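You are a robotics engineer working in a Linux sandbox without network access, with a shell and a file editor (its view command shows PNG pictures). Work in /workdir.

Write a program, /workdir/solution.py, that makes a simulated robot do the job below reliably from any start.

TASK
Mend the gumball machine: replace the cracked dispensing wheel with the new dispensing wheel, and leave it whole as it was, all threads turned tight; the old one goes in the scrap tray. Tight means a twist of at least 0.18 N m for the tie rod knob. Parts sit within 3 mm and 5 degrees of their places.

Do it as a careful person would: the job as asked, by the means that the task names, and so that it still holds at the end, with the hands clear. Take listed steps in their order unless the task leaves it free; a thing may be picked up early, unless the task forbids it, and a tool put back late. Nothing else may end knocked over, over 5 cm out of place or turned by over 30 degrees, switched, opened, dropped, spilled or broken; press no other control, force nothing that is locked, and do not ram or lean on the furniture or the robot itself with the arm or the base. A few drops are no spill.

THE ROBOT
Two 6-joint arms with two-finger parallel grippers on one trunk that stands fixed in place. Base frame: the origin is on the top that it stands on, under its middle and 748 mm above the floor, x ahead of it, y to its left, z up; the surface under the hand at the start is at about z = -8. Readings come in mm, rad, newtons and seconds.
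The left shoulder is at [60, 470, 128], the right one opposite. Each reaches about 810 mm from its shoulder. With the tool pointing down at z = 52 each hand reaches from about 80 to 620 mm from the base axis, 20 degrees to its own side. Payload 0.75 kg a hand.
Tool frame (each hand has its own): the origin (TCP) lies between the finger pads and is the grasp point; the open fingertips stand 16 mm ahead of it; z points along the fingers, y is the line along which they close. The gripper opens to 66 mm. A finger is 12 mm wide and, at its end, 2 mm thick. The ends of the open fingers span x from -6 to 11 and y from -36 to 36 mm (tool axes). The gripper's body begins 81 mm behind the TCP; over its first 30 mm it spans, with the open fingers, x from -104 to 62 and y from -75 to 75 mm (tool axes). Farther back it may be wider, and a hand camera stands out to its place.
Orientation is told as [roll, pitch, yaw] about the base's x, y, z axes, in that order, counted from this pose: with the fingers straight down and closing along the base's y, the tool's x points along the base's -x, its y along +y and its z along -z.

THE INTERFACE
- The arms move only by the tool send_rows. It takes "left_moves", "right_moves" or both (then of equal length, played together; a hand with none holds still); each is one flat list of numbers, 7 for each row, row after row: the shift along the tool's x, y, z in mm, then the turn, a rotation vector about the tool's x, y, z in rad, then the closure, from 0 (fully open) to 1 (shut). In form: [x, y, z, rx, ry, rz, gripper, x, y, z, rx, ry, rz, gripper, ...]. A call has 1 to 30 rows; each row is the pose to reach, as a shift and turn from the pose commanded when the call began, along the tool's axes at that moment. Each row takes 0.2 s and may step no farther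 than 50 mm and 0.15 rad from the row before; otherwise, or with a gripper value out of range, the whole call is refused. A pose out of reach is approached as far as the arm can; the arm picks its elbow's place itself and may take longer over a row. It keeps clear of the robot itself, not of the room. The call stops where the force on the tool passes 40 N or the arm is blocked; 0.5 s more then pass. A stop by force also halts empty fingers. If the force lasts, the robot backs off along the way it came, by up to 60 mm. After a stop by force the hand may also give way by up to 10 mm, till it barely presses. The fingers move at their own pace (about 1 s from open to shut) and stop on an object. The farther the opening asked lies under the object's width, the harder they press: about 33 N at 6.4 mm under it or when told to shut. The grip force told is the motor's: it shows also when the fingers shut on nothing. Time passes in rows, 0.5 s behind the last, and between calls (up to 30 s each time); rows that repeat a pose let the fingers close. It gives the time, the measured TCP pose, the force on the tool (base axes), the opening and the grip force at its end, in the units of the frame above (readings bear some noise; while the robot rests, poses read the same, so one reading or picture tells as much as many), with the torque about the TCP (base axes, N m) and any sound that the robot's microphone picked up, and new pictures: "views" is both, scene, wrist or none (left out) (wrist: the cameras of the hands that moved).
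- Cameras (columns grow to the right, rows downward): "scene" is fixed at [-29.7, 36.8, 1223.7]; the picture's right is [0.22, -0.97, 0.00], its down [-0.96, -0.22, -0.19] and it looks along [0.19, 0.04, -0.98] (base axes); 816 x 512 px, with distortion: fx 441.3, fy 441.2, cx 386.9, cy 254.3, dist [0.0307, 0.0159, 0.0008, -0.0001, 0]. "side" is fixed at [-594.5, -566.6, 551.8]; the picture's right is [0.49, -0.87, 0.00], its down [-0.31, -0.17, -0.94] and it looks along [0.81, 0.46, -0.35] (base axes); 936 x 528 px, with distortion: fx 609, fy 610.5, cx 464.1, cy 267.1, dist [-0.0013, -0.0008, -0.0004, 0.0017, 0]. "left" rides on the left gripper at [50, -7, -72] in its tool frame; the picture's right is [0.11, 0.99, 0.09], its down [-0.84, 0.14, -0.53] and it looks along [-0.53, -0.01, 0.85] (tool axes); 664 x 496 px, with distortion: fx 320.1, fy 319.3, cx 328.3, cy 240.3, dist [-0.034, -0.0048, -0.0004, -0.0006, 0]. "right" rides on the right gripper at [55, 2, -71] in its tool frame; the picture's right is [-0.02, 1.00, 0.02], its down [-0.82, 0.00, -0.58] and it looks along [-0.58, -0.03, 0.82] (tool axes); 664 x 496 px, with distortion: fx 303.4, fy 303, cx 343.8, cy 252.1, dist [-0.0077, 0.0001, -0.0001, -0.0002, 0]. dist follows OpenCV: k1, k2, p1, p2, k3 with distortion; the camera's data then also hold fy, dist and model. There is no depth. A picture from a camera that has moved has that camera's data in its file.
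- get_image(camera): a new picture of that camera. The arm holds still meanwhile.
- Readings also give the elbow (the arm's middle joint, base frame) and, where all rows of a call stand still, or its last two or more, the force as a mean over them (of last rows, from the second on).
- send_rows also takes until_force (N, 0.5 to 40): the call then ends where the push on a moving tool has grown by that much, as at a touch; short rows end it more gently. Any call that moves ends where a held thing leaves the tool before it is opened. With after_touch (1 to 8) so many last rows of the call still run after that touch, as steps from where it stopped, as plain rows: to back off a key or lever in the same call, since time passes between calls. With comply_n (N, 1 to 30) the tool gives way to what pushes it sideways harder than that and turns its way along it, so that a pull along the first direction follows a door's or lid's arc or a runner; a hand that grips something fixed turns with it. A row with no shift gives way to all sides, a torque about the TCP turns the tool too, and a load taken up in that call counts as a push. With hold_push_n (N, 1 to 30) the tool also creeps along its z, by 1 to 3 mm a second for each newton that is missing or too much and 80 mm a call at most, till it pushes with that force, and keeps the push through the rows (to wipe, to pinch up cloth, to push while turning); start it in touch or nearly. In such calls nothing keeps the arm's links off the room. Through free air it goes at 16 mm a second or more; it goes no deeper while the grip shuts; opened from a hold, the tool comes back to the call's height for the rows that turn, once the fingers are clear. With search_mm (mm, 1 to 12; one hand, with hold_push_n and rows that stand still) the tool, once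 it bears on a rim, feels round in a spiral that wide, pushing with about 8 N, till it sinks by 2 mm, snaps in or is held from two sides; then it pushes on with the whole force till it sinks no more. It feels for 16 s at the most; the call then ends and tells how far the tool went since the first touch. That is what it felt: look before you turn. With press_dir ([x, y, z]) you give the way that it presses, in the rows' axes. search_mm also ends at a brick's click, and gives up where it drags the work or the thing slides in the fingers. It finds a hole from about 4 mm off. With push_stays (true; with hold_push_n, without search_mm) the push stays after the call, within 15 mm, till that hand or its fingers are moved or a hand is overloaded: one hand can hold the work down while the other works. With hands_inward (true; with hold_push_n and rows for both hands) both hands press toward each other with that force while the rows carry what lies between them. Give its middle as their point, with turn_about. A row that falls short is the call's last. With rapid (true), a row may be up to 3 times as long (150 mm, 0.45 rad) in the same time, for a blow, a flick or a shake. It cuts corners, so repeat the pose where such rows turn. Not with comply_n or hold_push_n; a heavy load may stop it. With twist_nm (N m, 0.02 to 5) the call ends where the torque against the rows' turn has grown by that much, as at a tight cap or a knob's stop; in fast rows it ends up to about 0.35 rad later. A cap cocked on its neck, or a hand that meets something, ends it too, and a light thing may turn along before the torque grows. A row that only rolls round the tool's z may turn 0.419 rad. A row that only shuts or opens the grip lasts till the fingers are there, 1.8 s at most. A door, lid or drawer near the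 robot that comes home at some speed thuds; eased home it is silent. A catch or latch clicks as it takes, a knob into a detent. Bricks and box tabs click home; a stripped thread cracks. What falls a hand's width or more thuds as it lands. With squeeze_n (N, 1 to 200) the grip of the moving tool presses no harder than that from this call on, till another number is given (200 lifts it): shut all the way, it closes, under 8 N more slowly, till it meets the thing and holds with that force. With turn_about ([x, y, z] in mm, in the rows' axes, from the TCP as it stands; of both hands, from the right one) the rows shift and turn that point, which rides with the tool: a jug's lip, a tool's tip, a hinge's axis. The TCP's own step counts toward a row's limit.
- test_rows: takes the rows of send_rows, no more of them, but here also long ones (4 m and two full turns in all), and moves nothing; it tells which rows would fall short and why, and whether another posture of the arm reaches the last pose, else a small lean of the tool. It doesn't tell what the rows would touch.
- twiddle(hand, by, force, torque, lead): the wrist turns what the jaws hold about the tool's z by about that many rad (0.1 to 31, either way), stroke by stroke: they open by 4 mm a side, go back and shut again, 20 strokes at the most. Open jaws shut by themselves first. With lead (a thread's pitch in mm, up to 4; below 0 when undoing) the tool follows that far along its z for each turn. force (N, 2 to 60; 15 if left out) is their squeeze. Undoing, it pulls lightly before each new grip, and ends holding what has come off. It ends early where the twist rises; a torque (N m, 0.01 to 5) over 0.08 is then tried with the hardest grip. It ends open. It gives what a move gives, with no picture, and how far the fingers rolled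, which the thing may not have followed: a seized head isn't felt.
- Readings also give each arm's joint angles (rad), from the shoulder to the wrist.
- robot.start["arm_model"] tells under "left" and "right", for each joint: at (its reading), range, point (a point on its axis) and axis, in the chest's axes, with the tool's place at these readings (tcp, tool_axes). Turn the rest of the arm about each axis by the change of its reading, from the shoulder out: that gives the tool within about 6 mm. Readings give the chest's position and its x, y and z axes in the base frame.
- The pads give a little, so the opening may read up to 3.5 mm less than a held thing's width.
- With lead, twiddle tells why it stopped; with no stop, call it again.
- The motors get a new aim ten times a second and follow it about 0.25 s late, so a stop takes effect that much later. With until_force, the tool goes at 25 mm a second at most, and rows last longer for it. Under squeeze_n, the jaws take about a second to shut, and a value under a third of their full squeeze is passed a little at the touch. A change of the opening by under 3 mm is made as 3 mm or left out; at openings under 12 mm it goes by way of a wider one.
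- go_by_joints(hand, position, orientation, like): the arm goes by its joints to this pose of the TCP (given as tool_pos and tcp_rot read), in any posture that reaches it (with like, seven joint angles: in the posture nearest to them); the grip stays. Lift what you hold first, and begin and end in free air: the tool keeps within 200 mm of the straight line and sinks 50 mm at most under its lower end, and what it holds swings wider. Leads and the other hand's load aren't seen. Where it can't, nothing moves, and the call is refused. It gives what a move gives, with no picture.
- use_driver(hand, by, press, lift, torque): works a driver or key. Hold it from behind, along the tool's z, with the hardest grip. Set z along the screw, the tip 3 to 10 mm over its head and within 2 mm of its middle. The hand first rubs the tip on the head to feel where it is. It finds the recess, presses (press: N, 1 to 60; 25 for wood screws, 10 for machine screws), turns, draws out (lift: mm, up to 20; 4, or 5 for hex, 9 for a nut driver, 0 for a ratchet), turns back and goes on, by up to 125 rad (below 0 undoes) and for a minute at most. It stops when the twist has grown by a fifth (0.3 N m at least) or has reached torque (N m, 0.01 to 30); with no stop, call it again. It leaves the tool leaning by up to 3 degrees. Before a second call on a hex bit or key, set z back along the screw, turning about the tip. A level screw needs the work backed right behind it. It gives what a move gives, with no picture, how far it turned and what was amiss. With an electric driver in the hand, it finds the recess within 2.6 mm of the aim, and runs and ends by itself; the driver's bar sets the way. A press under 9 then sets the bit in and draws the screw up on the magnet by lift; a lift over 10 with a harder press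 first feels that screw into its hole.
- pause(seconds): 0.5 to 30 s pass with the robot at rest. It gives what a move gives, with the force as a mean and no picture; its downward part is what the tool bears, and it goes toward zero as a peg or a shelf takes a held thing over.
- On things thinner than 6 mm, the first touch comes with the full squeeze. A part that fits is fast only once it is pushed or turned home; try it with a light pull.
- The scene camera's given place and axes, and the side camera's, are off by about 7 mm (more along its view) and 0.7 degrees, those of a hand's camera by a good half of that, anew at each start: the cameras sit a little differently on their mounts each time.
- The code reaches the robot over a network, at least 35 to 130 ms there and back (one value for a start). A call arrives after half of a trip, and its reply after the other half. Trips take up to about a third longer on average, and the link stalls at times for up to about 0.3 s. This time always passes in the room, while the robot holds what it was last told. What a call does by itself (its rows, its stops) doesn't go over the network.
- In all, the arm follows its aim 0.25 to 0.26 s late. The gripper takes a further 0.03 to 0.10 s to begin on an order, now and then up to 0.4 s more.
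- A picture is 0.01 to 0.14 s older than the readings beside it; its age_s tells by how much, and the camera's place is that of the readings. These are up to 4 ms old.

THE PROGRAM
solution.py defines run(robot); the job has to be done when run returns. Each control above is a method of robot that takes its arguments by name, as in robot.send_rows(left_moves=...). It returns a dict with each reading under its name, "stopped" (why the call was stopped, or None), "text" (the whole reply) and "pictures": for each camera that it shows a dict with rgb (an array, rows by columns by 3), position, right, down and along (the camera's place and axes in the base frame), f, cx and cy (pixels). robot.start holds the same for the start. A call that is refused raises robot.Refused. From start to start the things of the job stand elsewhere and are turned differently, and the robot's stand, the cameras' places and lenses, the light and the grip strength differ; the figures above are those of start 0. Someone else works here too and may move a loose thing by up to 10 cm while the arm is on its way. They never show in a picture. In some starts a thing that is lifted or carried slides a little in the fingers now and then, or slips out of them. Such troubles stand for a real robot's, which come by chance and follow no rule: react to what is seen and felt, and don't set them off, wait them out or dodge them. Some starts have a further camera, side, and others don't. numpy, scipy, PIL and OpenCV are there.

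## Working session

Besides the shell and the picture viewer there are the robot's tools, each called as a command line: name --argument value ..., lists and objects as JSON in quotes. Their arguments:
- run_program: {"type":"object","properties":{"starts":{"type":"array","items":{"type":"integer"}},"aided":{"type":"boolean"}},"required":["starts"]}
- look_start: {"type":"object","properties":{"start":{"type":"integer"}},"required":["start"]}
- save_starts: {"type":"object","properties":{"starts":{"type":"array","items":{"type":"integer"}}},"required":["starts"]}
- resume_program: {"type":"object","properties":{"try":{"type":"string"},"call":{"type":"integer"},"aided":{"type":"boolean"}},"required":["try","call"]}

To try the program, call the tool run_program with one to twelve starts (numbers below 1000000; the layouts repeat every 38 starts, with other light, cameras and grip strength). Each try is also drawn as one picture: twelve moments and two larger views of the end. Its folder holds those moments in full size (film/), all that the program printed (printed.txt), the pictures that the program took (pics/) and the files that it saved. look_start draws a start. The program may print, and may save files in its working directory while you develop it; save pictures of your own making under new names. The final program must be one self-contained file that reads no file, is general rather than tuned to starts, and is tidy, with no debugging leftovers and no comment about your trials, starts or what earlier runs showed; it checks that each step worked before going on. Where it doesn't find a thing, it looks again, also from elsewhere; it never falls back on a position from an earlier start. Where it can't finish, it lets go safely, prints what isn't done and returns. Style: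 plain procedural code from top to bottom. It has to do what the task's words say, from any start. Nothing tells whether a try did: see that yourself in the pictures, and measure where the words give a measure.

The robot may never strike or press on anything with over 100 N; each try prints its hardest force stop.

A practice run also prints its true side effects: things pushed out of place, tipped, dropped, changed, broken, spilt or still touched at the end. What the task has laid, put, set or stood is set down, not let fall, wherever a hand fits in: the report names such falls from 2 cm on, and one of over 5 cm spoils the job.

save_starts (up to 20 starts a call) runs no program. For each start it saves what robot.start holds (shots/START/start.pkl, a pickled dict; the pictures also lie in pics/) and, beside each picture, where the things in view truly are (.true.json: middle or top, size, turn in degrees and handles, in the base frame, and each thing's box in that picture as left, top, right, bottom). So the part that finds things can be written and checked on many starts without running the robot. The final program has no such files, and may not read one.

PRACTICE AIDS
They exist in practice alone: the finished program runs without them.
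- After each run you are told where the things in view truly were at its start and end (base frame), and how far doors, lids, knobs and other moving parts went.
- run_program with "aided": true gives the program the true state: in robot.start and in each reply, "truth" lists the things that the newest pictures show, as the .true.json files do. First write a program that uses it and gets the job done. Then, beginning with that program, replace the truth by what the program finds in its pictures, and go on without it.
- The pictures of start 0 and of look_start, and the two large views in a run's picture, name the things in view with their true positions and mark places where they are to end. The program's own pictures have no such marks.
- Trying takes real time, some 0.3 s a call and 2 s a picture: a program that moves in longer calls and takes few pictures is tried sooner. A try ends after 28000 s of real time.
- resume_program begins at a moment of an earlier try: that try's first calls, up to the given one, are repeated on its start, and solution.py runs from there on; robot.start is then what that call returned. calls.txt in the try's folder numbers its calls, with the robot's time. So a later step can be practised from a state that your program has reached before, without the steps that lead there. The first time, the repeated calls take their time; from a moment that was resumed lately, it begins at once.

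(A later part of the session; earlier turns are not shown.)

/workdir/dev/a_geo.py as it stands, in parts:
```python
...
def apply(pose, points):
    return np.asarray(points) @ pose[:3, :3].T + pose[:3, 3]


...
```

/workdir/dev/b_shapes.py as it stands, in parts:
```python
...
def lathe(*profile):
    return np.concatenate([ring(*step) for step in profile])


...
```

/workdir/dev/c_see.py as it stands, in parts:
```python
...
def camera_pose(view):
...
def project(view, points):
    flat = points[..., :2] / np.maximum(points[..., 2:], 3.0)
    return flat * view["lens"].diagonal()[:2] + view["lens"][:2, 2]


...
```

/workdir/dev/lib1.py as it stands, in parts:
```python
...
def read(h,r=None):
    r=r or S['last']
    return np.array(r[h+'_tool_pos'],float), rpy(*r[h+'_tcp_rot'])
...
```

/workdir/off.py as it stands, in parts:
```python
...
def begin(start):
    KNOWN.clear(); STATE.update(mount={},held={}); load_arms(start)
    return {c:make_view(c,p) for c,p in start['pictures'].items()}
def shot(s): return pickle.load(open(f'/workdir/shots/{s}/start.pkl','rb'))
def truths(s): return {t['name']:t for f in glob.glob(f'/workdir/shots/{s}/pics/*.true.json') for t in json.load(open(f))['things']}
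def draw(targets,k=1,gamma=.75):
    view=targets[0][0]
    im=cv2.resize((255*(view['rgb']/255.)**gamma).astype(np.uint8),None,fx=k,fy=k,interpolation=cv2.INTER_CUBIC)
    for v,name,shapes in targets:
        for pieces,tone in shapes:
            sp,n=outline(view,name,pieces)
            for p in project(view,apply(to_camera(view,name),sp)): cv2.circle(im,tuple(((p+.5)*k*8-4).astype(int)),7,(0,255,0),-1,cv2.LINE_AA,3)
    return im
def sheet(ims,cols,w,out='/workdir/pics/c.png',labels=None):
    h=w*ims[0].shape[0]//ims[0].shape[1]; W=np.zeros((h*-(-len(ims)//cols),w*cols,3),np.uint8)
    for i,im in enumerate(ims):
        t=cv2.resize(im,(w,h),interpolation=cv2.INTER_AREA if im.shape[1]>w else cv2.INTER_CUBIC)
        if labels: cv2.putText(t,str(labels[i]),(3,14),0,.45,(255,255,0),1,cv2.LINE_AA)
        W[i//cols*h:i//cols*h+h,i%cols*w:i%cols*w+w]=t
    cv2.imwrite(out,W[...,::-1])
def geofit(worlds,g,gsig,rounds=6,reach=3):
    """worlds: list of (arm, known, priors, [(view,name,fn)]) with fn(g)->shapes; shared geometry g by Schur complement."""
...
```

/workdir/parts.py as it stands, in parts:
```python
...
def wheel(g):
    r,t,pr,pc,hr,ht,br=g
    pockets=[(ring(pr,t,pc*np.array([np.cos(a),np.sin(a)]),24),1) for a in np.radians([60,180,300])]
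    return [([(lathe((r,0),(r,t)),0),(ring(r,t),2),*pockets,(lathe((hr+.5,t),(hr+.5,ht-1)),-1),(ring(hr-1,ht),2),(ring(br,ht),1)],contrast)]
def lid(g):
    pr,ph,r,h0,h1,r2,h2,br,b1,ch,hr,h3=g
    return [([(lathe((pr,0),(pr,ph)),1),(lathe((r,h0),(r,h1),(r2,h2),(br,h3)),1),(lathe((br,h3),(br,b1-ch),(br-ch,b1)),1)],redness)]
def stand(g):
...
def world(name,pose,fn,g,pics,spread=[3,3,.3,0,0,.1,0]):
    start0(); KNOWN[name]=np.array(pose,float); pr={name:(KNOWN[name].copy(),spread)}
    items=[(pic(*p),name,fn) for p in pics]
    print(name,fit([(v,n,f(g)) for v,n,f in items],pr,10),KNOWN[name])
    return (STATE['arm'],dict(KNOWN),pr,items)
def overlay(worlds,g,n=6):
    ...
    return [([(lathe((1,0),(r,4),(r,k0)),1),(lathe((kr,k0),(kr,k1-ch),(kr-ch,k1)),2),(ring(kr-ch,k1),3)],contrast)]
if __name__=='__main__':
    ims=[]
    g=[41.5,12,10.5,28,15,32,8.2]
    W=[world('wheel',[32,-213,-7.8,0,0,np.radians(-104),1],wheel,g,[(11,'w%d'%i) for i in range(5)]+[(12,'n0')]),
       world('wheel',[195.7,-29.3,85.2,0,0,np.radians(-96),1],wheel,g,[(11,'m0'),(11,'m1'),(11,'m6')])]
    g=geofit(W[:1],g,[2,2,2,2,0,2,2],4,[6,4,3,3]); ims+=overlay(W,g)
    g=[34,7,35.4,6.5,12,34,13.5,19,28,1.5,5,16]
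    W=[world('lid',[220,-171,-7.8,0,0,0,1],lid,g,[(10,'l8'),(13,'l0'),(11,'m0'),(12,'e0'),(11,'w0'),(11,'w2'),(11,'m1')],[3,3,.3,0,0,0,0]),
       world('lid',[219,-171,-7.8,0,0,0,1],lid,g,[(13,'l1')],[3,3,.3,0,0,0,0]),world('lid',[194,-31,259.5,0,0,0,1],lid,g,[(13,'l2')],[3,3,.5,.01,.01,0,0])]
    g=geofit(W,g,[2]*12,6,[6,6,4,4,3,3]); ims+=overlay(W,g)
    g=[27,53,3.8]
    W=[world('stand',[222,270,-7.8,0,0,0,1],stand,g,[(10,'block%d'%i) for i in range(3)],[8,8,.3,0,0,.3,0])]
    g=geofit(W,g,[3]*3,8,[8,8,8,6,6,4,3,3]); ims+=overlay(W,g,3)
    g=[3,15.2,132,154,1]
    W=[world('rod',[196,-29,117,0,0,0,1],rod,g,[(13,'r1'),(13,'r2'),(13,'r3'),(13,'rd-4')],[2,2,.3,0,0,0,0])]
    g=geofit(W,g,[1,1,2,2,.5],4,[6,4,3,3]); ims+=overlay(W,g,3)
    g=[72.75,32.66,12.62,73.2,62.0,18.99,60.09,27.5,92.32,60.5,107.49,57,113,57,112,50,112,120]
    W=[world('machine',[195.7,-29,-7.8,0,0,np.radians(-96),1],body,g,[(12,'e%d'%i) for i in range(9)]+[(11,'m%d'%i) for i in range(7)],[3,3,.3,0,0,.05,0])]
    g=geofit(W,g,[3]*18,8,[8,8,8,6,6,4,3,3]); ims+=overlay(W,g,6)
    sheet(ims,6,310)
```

View /workdir/pics/c.png

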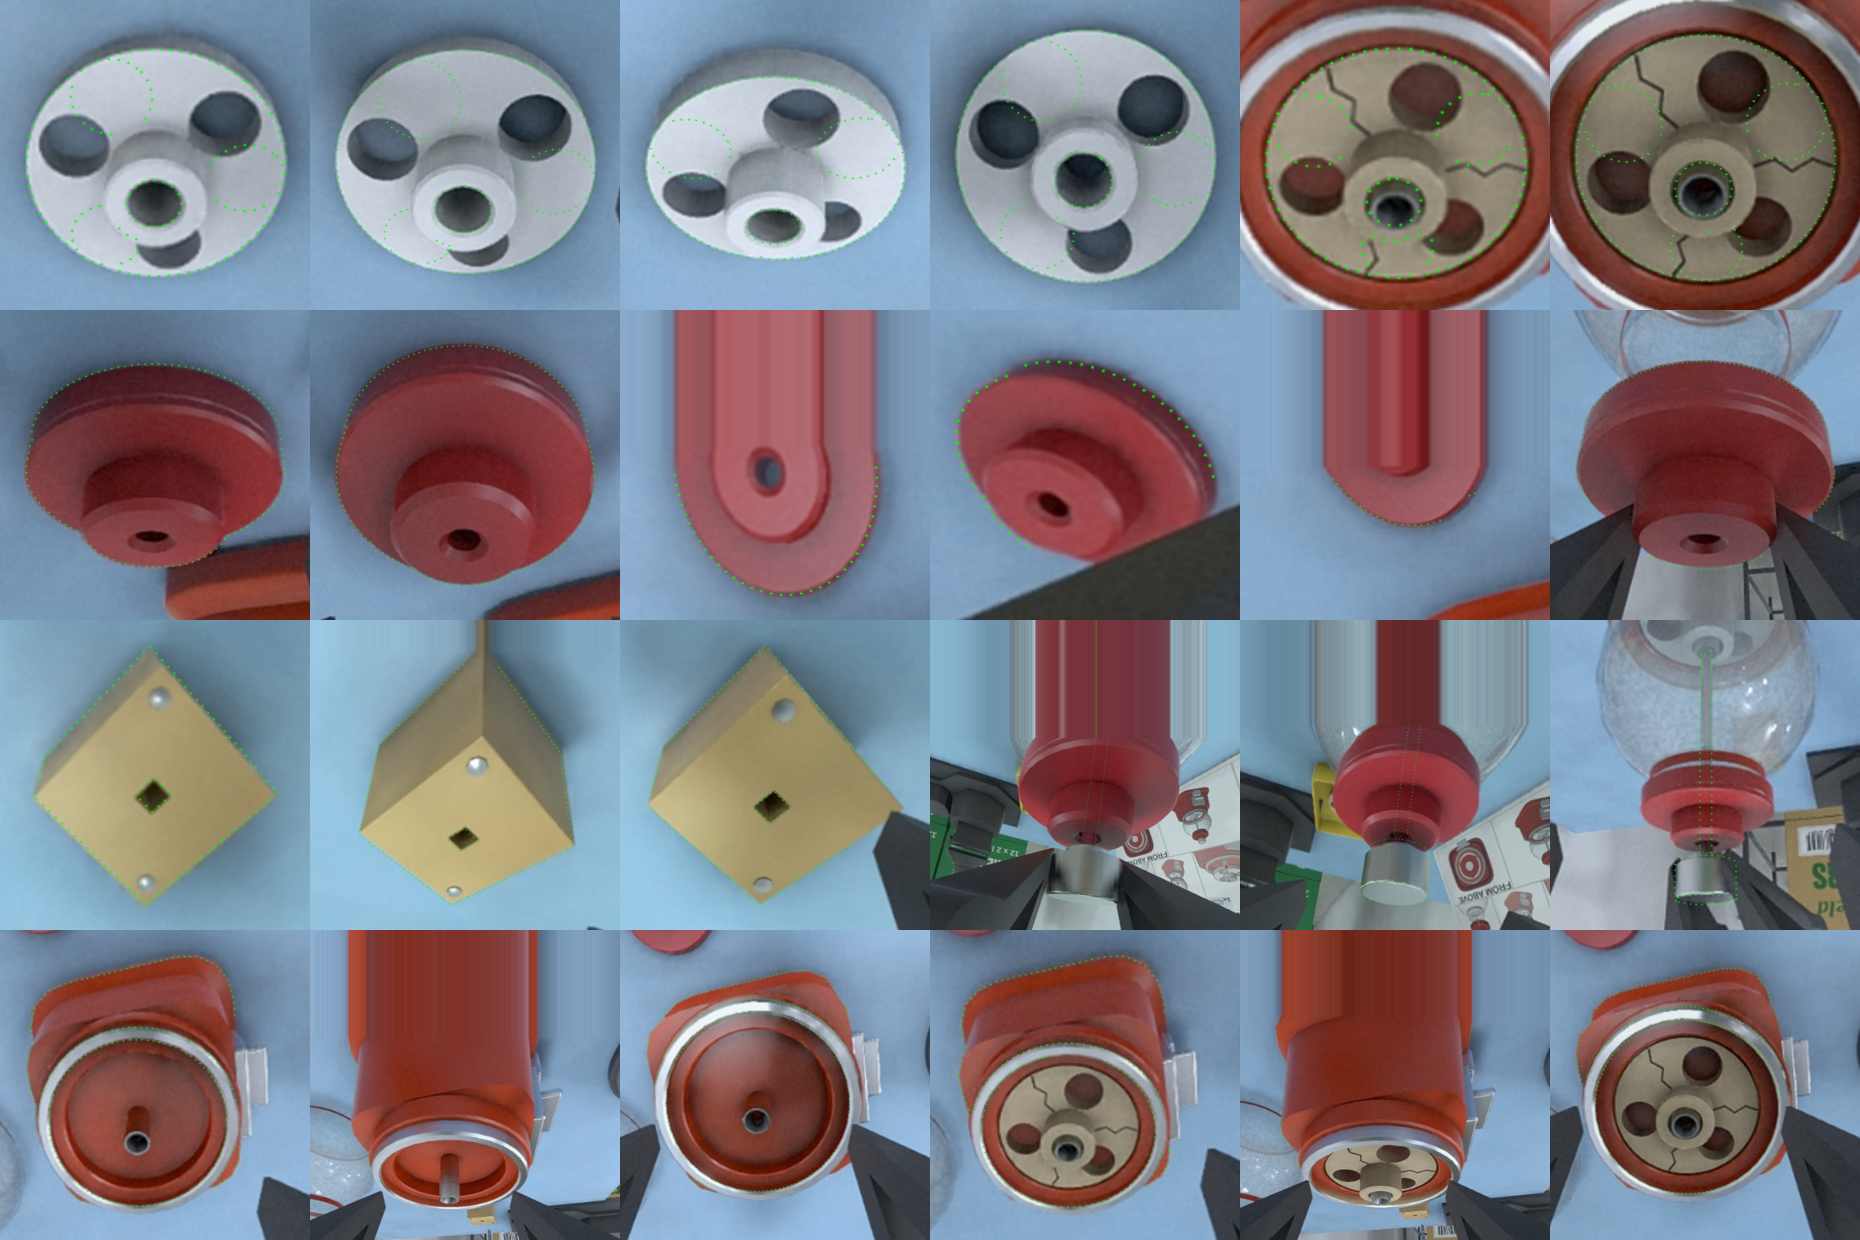

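```bash
cd /workdir && python3 - <<'E'
s=open('/workdir/parts.py').read()
s=s[:s.index("if __name__")]
s=s.replace("np.radians([60,180,300])","np.radians([90,210,330])")
s=s.replace("(lathe((pr,0),(pr,ph)),1),(lathe((r,h0),(r,h1),(r2,h2),(br,h3)),1),(lathe((br,h3),","(lathe((pr,0),(ph,h0)),1),(lathe((r,h0),(r,h1),(r2,h2)),1),(lathe((br,h2),")
s+='''
if __name__=='__main__':
    ims=[]
    g=[41.5,12,10.5,28,15,31,8.2]
    W=[world('wheel',[32,-213,-7.8,0,0,np.radians(-104),1],wheel,g,[(11,'w%d'%i) for i in range(5)]+[(12,'n0')]),
       world('wheel',[196,-30,151,0,0,np.radians(-96),1],wheel,g,[(12,'n3')],[2,2,1,.01,.01,.05,0]),
       world('wheel',[211,-343,25,0,0,np.radians(-128),1],wheel,g,[(12,'t1')],[2,2,1,.01,.01,.05,0]),
       world('wheel',[195.7,-29.3,85.2,0,0,np.radians(-96),1],wheel,g,[(11,'m0'),(11,'m1'),(11,'m6')],[2,2,2,0,0,.1,0])]
    g=geofit(W[:3],g,[2,2,2,2,0,2,2],4,[6,4,3,3]); ims+=overlay(W,g)
    g=[34.5,34.5,35.4,8.5,11.5,34,13,19,28,1.5,5,16]
    F=[2,2,1,.015,.015,0,0]
    W=[world('lid',[220,-171,-7.8,0,0,0,1],lid,g,[(10,'l8'),(13,'l0'),(11,'m0'),(12,'e0'),(11,'m1')],[3,3,.3,0,0,0,0]),
       world('lid',[219,-171,-7.8,0,0,0,1],lid,g,[(13,'l1')],F),world('lid',[194,-31,259.5,0,0,0,1],lid,g,[(13,'l2')],F),world('lid',[220,-171,-7.8,0,0,0,1],lid,g,[(10,'l7')],F)]
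    g=geofit(W,g,[2,2,.1]+[2]*9,6,[6,6,4,4,3,3]); ims+=overlay(W,g)
    g=[3,15.4,132,154,1]
    F=[3,3,1,.02,.02,0,0]
    W=[world('rod',[204,259,70,0,0,0,1],rod,g,[(10,'r4'),(11,'g9l'),(11,'g10l')],F),world('rod',[193,-35,260,-.025,0,0,1],rod,g,[(13,'r0')],F),world('rod',[198,82,181,-.015,0,0,1],rod,g,[(12,'tip0'),(12,'tip1')],F),
       world('rod',[196,-31,257,-.015,0,0,1],rod,g,[(10,'r2'),(10,'r3r')],[3,3,3,.02,.02,0,0])]
    g=geofit(W,g,[1,.2,2,.3,.5],4,[6,4,3,3]); ims+=overlay(W,g,6)
    sheet(ims,6,310)
    sheet([draw([(v,n,f(g))],2) for w in W[1::2] for _ in [KNOWN.update(w[1])] for v,n,f in w[3]],2,930,'pics/d.png')
'''
open('/workdir/parts.py','w').write(s)
E
time python3 parts.py | sed 's/np.float64//g' | grep -v "^[0-2] med"
```

```text
wheel [0.91 0.86 0.86 0.87 0.9  0.8 ] [  32.66 -213.52   -8.14    0.      0.     -1.83    1.  ]
wheel [0.64] [196.41 -30.83 150.73  -0.01   0.    -1.71   1.  ]
wheel [0.65] [ 210.42 -343.3    24.7     0.      0.     -2.27    1.  ]
wheel [0.93 0.83 0.81] [196.15 -29.84  85.31   0.     0.    -1.68   1.  ]
3 med 0.197 in 0.949 [41.44 11.51 11.17 27.43 15.   29.85  8.26]
sd [0.15 0.53 0.05 0.11 0.   0.48 0.06]
[  32.67 -213.49   -7.86    0.      0.     -1.83    1.  ] [(0.92), (0.96), (0.91), (0.98), (1.0), (0.98)]
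[196.36 -31.01 151.12  -0.01   0.    -1.68   1.  ] [(0.87)]
[ 210.31 -343.38   25.05    0.      0.     -2.25    1.  ] [(0.87)]
[196.15 -29.84  85.31   0.     0.    -1.68   1.  ] [(0.94), (0.95), (0.94)]
lid [0.56 0.19 1.   1.   0.96] [ 220.1  -171.89   -8.11    0.      0.      0.      1.  ]
lid [0.74] [ 219.41 -171.85   -8.67   -0.01    0.      0.      1.  ]
lid [0.48] [193.35 -31.24 258.05  -0.01   0.     0.     1.  ]
lid [0.64] [ 220.68 -172.61   -8.8    -0.01    0.      0.      1.  ]
3 med 0.484 in 0.873 [35.25 34.5  35.35  6.87 10.89 34.21 12.14 19.13 27.12  1.77  5.   16.  ]
4 med 0.484 in 0.873 [35.25 34.5  35.35  6.96 10.85 34.14 12.18 19.12 27.07  1.77  5.   16.  ]
5 med 0.475 in 0.874 [35.25 34.5  35.35  7.06 10.85 34.12 12.2  19.12 27.08  1.77  5.   16.  ]
sd [0.13 2.   0.08 0.8  0.27 1.01 0.97 0.86 0.39 1.05 2.   2.  ]
[ 220.44 -171.78   -8.      0.      0.      0.      1.  ] [(0.81), (0.47), (0.96), (1.0), (1.0)]
[ 219.76 -171.44   -8.15    0.     -0.      0.      1.  ] [(0.9)]
[193.4  -31.06 258.67  -0.01   0.     0.     1.  ] [(1.0)]
[ 221.12 -172.11   -8.36    0.     -0.      0.      1.  ] [(0.92)]
rod [0.39 0.32 0.33] [203.36 255.53  69.08  -0.     0.01   0.     1.  ]
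rod [0.65] [191.92 -34.68 260.19  -0.02   0.     0.     1.  ]
rod [0.36 0.3 ] [198.76  86.55 180.82  -0.03   0.01   0.     1.  ]
rod [0.73 0.74] [195.74 -33.3  257.    -0.04  -0.     0.     1.  ]
3 med 0.837 in 0.591 [  2.83  15.02 132.23 153.91   0.4 ]
sd [0.05 0.13 0.37 0.27 0.29]
[205.73 253.19  68.73  -0.01   0.     0.     1.  ] [(0.43), (0.41), (0.41)]
[191.55 -35.02 260.12  -0.02   0.01   0.     1.  ] [(0.62)]
[198.11  86.82 180.79  -0.02   0.02   0.     1.  ] [(0.31), (0.37)]
[195.44 -32.82 257.21  -0.04  -0.     0.     1.  ] [(0.52), (0.79)]
real	0m3.954s
user	0m4.064s
sys	0m0.243s
```

View /workdir/pics/d.png

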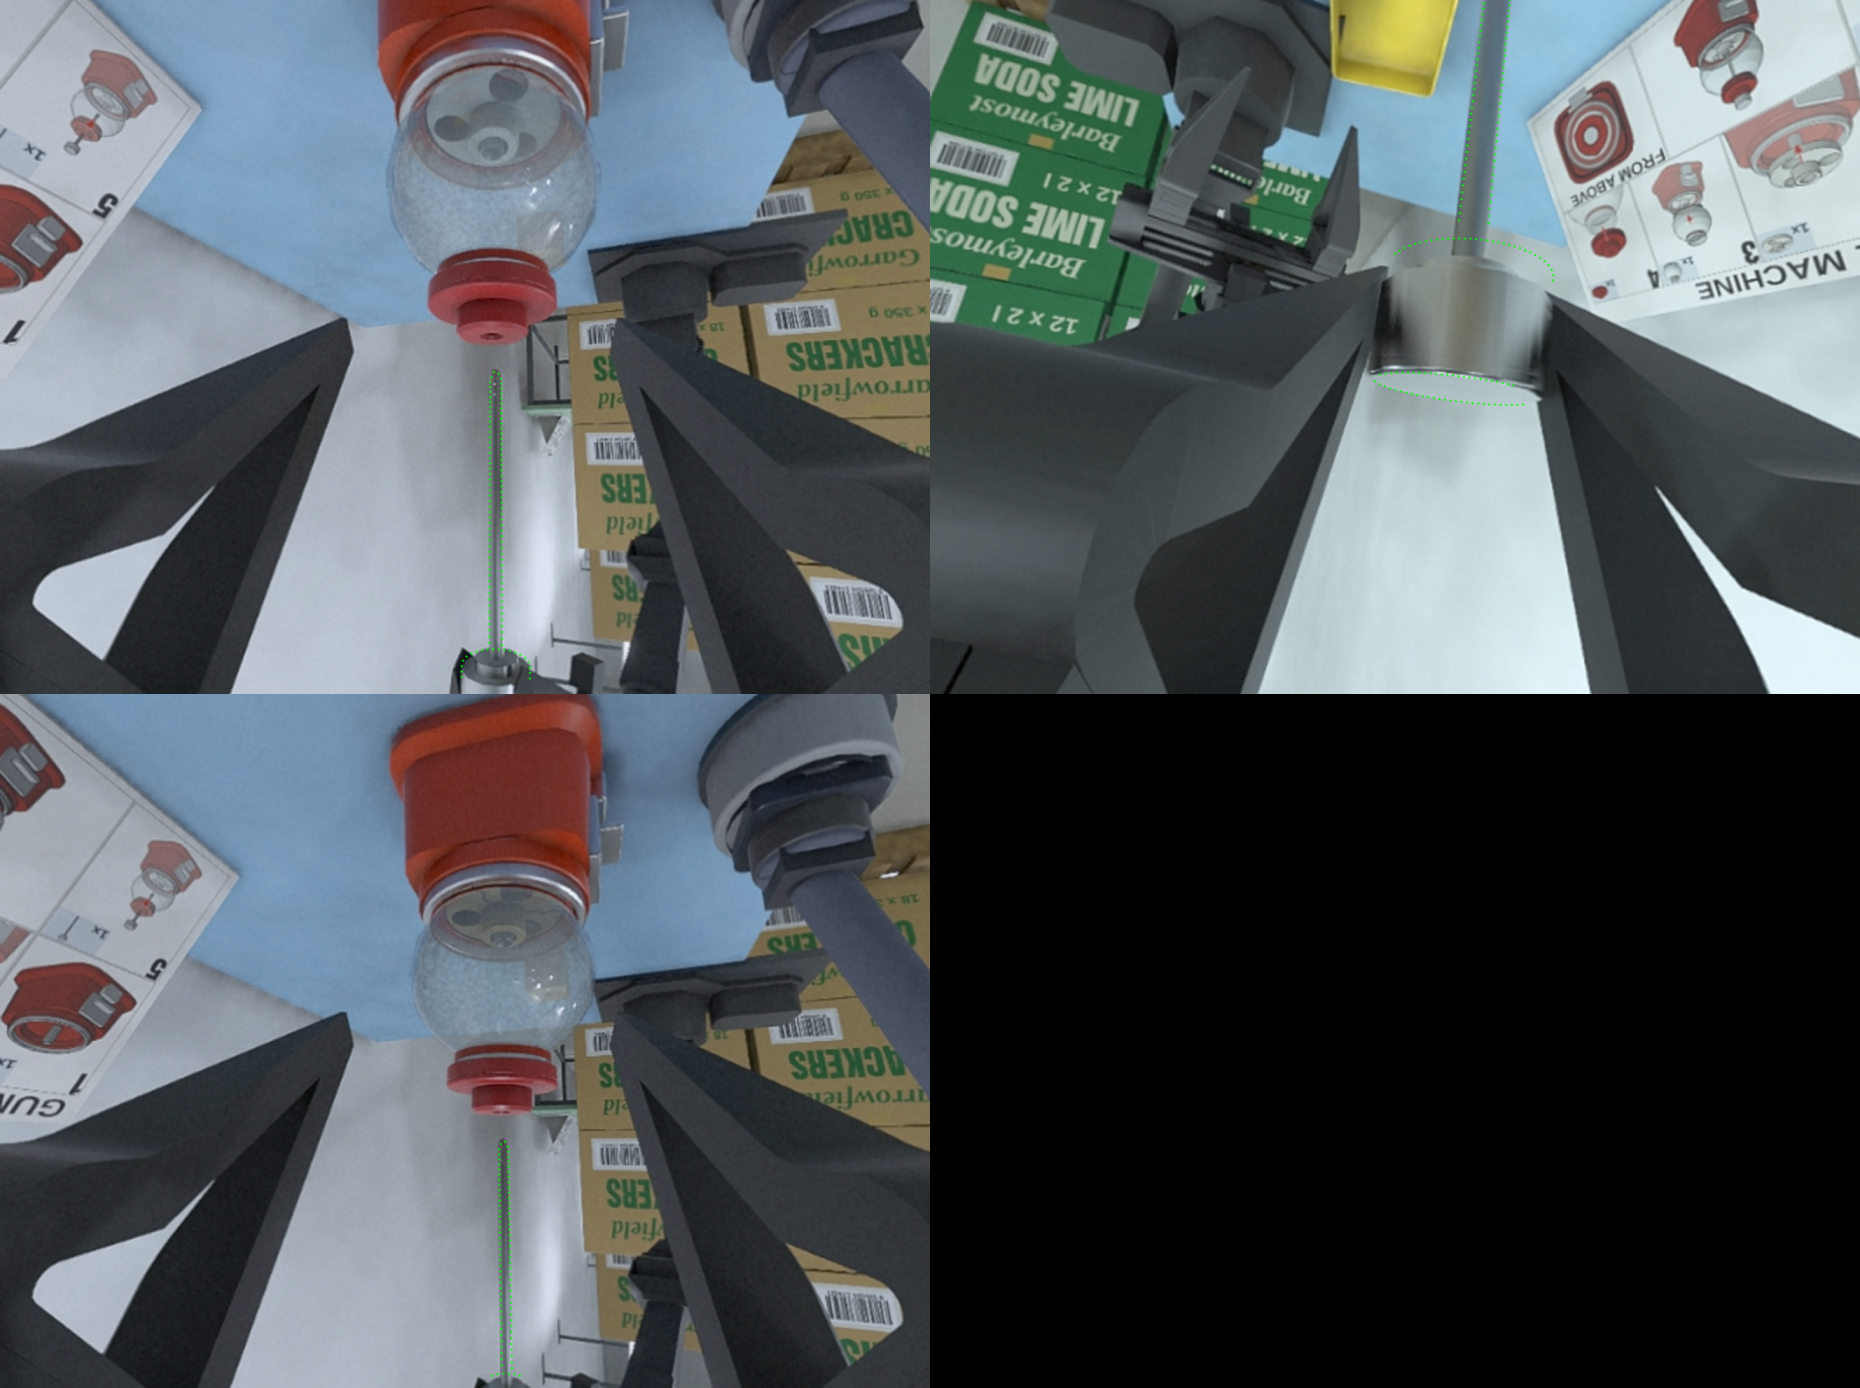

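View /workdir/pics/c.png

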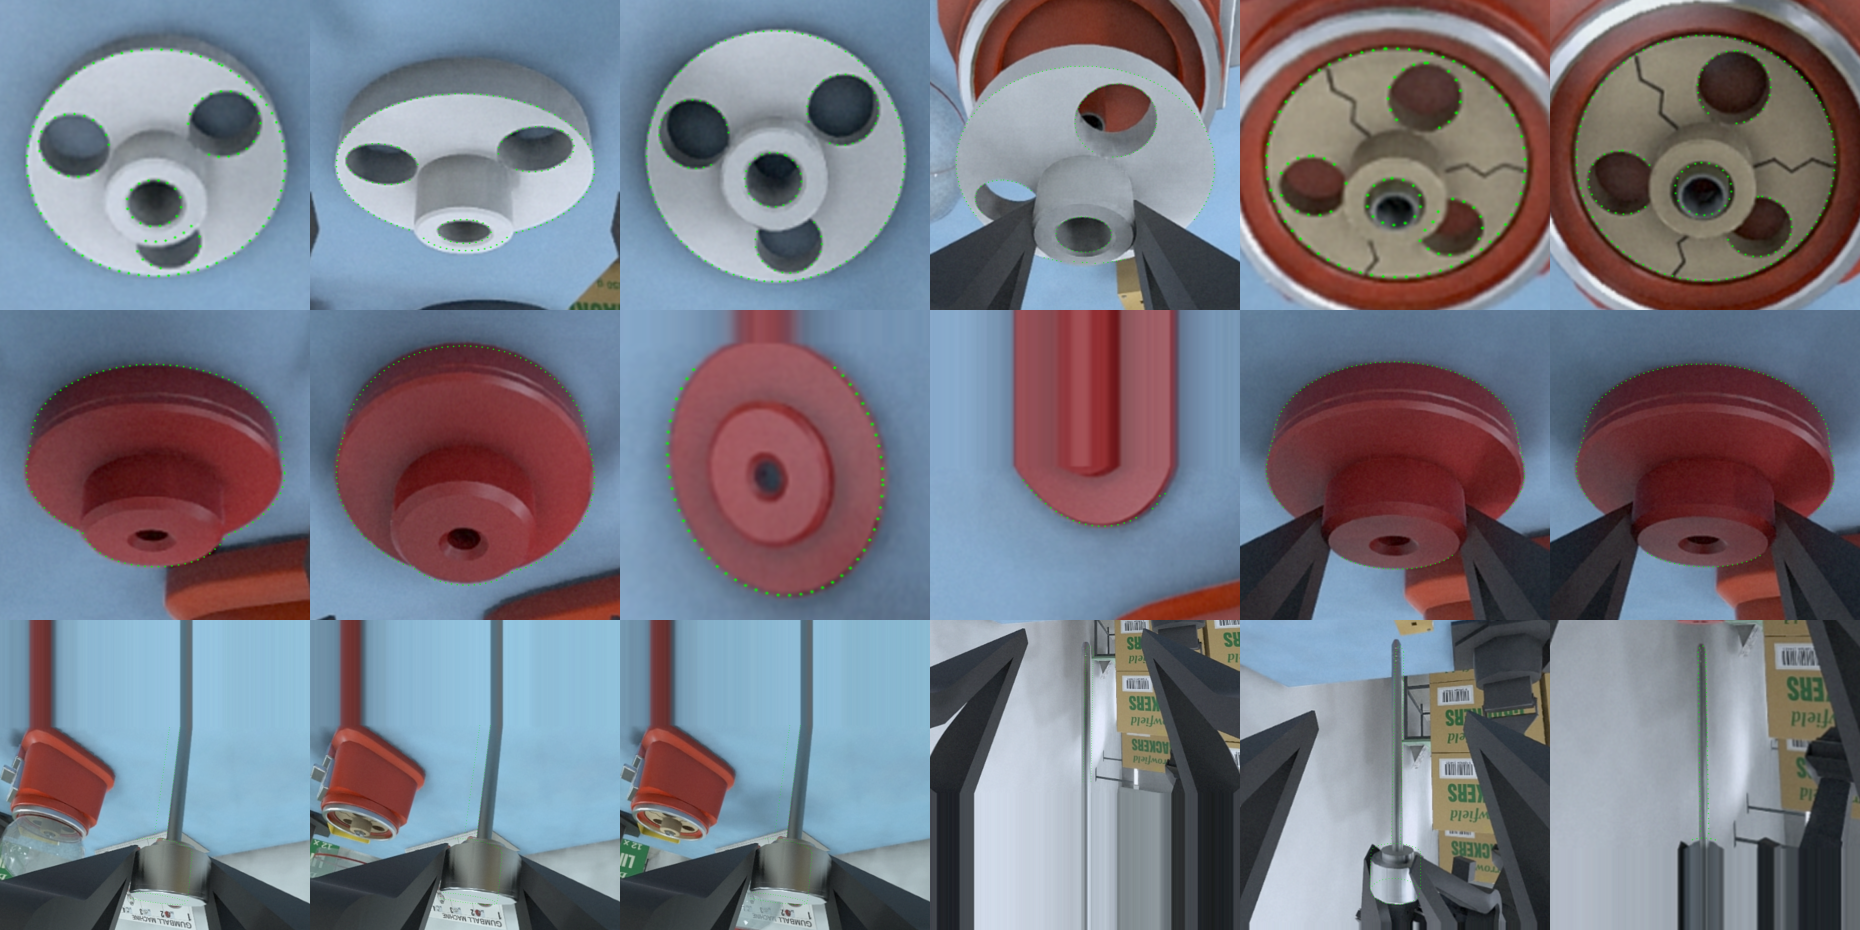

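```bash
cd /workdir
cat > dev/b_shapes.py <<'E'


# ---------------------------------------------------------------- the things' shapes

def ring(radius, height, centre=(0, 0), sides=48):
    angles = np.arange(sides) * 2 * np.pi / sides
    return np.c_[centre[0] + radius * np.cos(angles), centre[1] + radius * np.sin(angles), np.full(sides, height)]


def lathe(*profile):
    """Stacked circles, each given as (radius, height)."""
    return np.concatenate([ring(*step) for step in profile])


def slab(*profile):
    """Stacked rounded rectangles, each given as (half length, half width, corner radius, height)."""
    quarter = ring(1, 0, sides=16)[:5]
    return np.concatenate([(quarter * corner + [long - corner, wide - corner, height]) * [sx, sy, 1]
                           for long, wide, corner, height in profile for sx in (1, -1) for sy in (1, -1)])


def band(radius, low, high):
    lower, upper = ring(radius, low), ring(radius, high)
    return [(np.array([lower[i], lower[i - 1], upper[i], upper[i - 1]]), 1) for i in range(len(lower))]


def finger_shape(gap, margin=0.0):
    """The fingers in the tool frame: their sharp front parts, then rough rear parts."""
    front = np.array([[9.18, 0, 15.74], [9.18, 1.61, 15.74], [-0.63, 0, 15.79], [-23.84, 6.29, -50],
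                      [17.3, 19.51, -25], [17.3, 0, -25]]) + [0, gap / 2 - 0.56, 0]
    rear = front[[4, 3, 3, 4, 3]] + [[0.3, 0, 1], [0, -0.3, 1], [-5, -2, -35], [14, 70, -10], [0, 90, -25]]
    if margin:
        front = np.concatenate([front + margin * np.array(way) for way in ([1, 1, 1], [1, -1, 1], [-1, -1, 1])])
    return [(piece * [1, side, 1], mark) for piece, mark in ((front, 1), (rear, -1)) for side in (1, -1)]


# A shape lists convex pieces from back to front, in mm at scale 1, each with a mark. Edges show where
# the marks differ; the ground has the mark 0, and a piece with -1 only hides what is behind it.
BODY = [(slab((72.5, 72.5, 33, 0), (73.2, 73.2, 33, 12.7), (61.8, 61.8, 18.6, 17)), 1),
        (slab((61.8, 61.8, 18.6, 17), (59.9, 59.9, 26.7, 92)), 1),
        (slab((27, 14, 1, 10), (27, 14, 1, 97)) + [0, -72, 0], -1),
        (lathe((60.3, 92), (60.3, 106.7), (57.4, 112.2)), 1)]
LID = [(lathe((34.7, 0), (34.7, 8)), 1), (lathe((35.35, 8), (35.35, 11.6), (34.1, 13)), 1),
       (lathe((19.1, 13), (19.1, 26), (17.4, 27.8)), 1)]
BULB = lathe((50, 0), (51.5, 22), (63, 43), (65, 61), (61, 81), (50, 96), (36, 103))
WHEEL = [(lathe((41.4, 0), (41.4, 11.5)), 0), (ring(41.4, 11.5), 2),
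         *[(ring(11.2, 11.5, centre[1::-1], 24), 1) for centre in ring(27.4, 0, sides=3)],
         (lathe((15.5, 11.5), (15.5, 30)), -1), (ring(13, 30), 2), (ring(8.26, 29.9), 1)]
SHAPES = {
    "machine": BODY + [(ring(57.1, 114.2), 0), (ring(51, 113.7), 1), (lathe((45, 100), (45, 112), (20, 132)), -1)],
    "whole machine": BODY + [(lathe((58.5, 112), (58.5, 120)), -1), (BULB + 109 * UP, -1),
                             (lathe((38, 208), (39.5, 218), (39.5, 236), (23, 250)), 0),
                             (lathe((31.6, 210.7), (31.6, 216)), 1), (lathe((32.6, 216), (32.6, 220)), -1),
                             *[(points + 219.7 * UP, 1) for points, _ in LID],
                             (lathe((16.5, 247), (16.5, 270)), -1)],
    "old wheel": WHEEL,
    "new wheel": WHEEL,
    "globe": [(BULB, 0)] + band(31.35, 101.7, 107.35),
    "lid": LID,
    "seated lid": [(lathe((32.5, -11), (32.5, 0)), -1)] + LID,
    "rod": [(lathe((1, 0), (2.9, 4), (2.9, 132)), 1), (lathe((10, 131), (10, 136)), -1),
            (lathe((15.2, 136), (15.2, 153.4), (14.7, 154)), 2), (ring(14.7, 154), 3)],
    "stand": [(slab((26.7, 26.7, 0.5, 0), (26.7, 26.7, 0.5, 53.5)), 1), (slab((3.9, 3.9, 0.1, 53.5)), 0)],
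}
E
cat > blob.py <<'E'
exec(open('off.py').read())
GRID=np.stack(np.meshgrid(np.arange(-200,640,4.),np.arange(-600,600,4.)),-1)
def plan_view(view,height):
    points=apply(np.linalg.inv(camera_pose(view)),np.dstack([GRID,np.full(GRID.shape[:2],height)]))
    return cv2.remap(cv2.blur(view['rgb'],(3,3)),project(view,points).astype(np.float32),None,cv2.INTER_LINEAR)
if __name__=='__main__':
    ims=[]
    for s in range(40):
        V=begin(shot(s)); T=truths(s); v=V['scene']; m=plan_view(v,15); ims.append(m.transpose(1,0,2)[::-1,::-1].copy())
        def col(p,r0,r1,q=50):
            d=np.linalg.norm(GRID-p[:2],axis=2); return np.percentile(m[(d>=r0)&(d<r1)],q,axis=0).astype(int)
        print(s,'table',col(T['tie rod knob']['centre'],130,200),'wheel',col(T['new dispensing wheel']['centre'],0,35,75),'tray',col(T['scrap tray']['centre'],0,35))
    sheet(ims,6,310,labels=range(40))
E
python3 blob.py
```

```text
0 table [108 146 174] wheel [174 184 183] tray [173 161  54]
1 table [106 148 161] wheel [218 234 228] tray [160 148  50]
2 table [115 128 149] wheel [199 179 168] tray [185 145  32]
3 table [109 131 152] wheel [196 187 190] tray [177 143  52]
4 table [111 149 158] wheel [223 222 219] tray [206 168  57]
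5 table [151 195 222] wheel [219 234 229] tray [221 195  95]
6 table [ 94 116 131] wheel [206 203 203] tray [197 157  59]
7 table [ 78  98 120] wheel [178 176 185] tray [146 123  42]
8 table [101 115 150] wheel [152 157 159] tray [146 118  53]
9 table [142 167 221] wheel [223 229 233] tray [208 176  87]
10 table [126 158 162] wheel [193 199 184] tray [203 178  71]
11 table [114 135 160] wheel [187 199 190] tray [173 155  61]
12 table [ 89 116 138] wheel [178 197 198] tray [153 142  40]
13 table [117 131 159] wheel [224 225 215] tray [189 160  69]
14 table [ 96 114 112] wheel [195 200 189] tray [188 152  58]
15 table [120 138 169] wheel [201 201 208] tray [183 151  75]
16 table [111 139 158] wheel [207 208 204] tray [231 172  43]
17 table [ 80  99 122] wheel [158 164 163] tray [151 127  28]
18 table [ 83  97 121] wheel [176 177 174] tray [182 148  52]
19 table [ 87 112 114] wheel [167 169 151] tray [161 132  58]
20 table [ 91 114 142] wheel [162 163 162] tray [150 134  61]
21 table [100 121 138] wheel [198 190 189] tray [196 163  56]
22 table [104 127 140] wheel [214 217 214] tray [183 161  41]
23 table [ 94 134 149] wheel [179 200 201] tray [148 131  58]
24 table [120 137 170] wheel [192 201 201] tray [205 173  73]
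25 table [ 97 117 152] wheel [147 154 147] tray [134 109  39]
26 table [122 148 160] wheel [198 202 190] tray [190 166  25]
27 table [ 81  91 110] wheel [179 170 173] tray [165 126  53]
28 table [122 168 176] wheel [237 245 239] tray [225 195  50]
29 table [ 98 125 143] wheel [173 178 181] tray [178 154  47]
30 table [118 142 185] wheel [206 212 205] tray [162 149  49]
31 table [102 125 157] wheel [201 209 220] tray [202 163  88]
32 table [104 135 152] wheel [193 188 190] tray [168 135  33]
33 table [113 127 147] wheel [188 175 163] tray [180 135  67]
34 table [115 139 158] wheel [203 207 206] tray [187 164  62]
35 table [100 121 150] wheel [179 182 183] tray [156 133  52]
36 table [73 81 96] wheel [151 150 144] tray [144 117  28]
37 table [123 129 151] wheel [204 187 183] tray [204 155  53]
38 table [100 123 134] wheel [186 197 181] tray [174 143  65]
39 table [117 131 171] wheel [222 219 225] tray [191 165  59]
```

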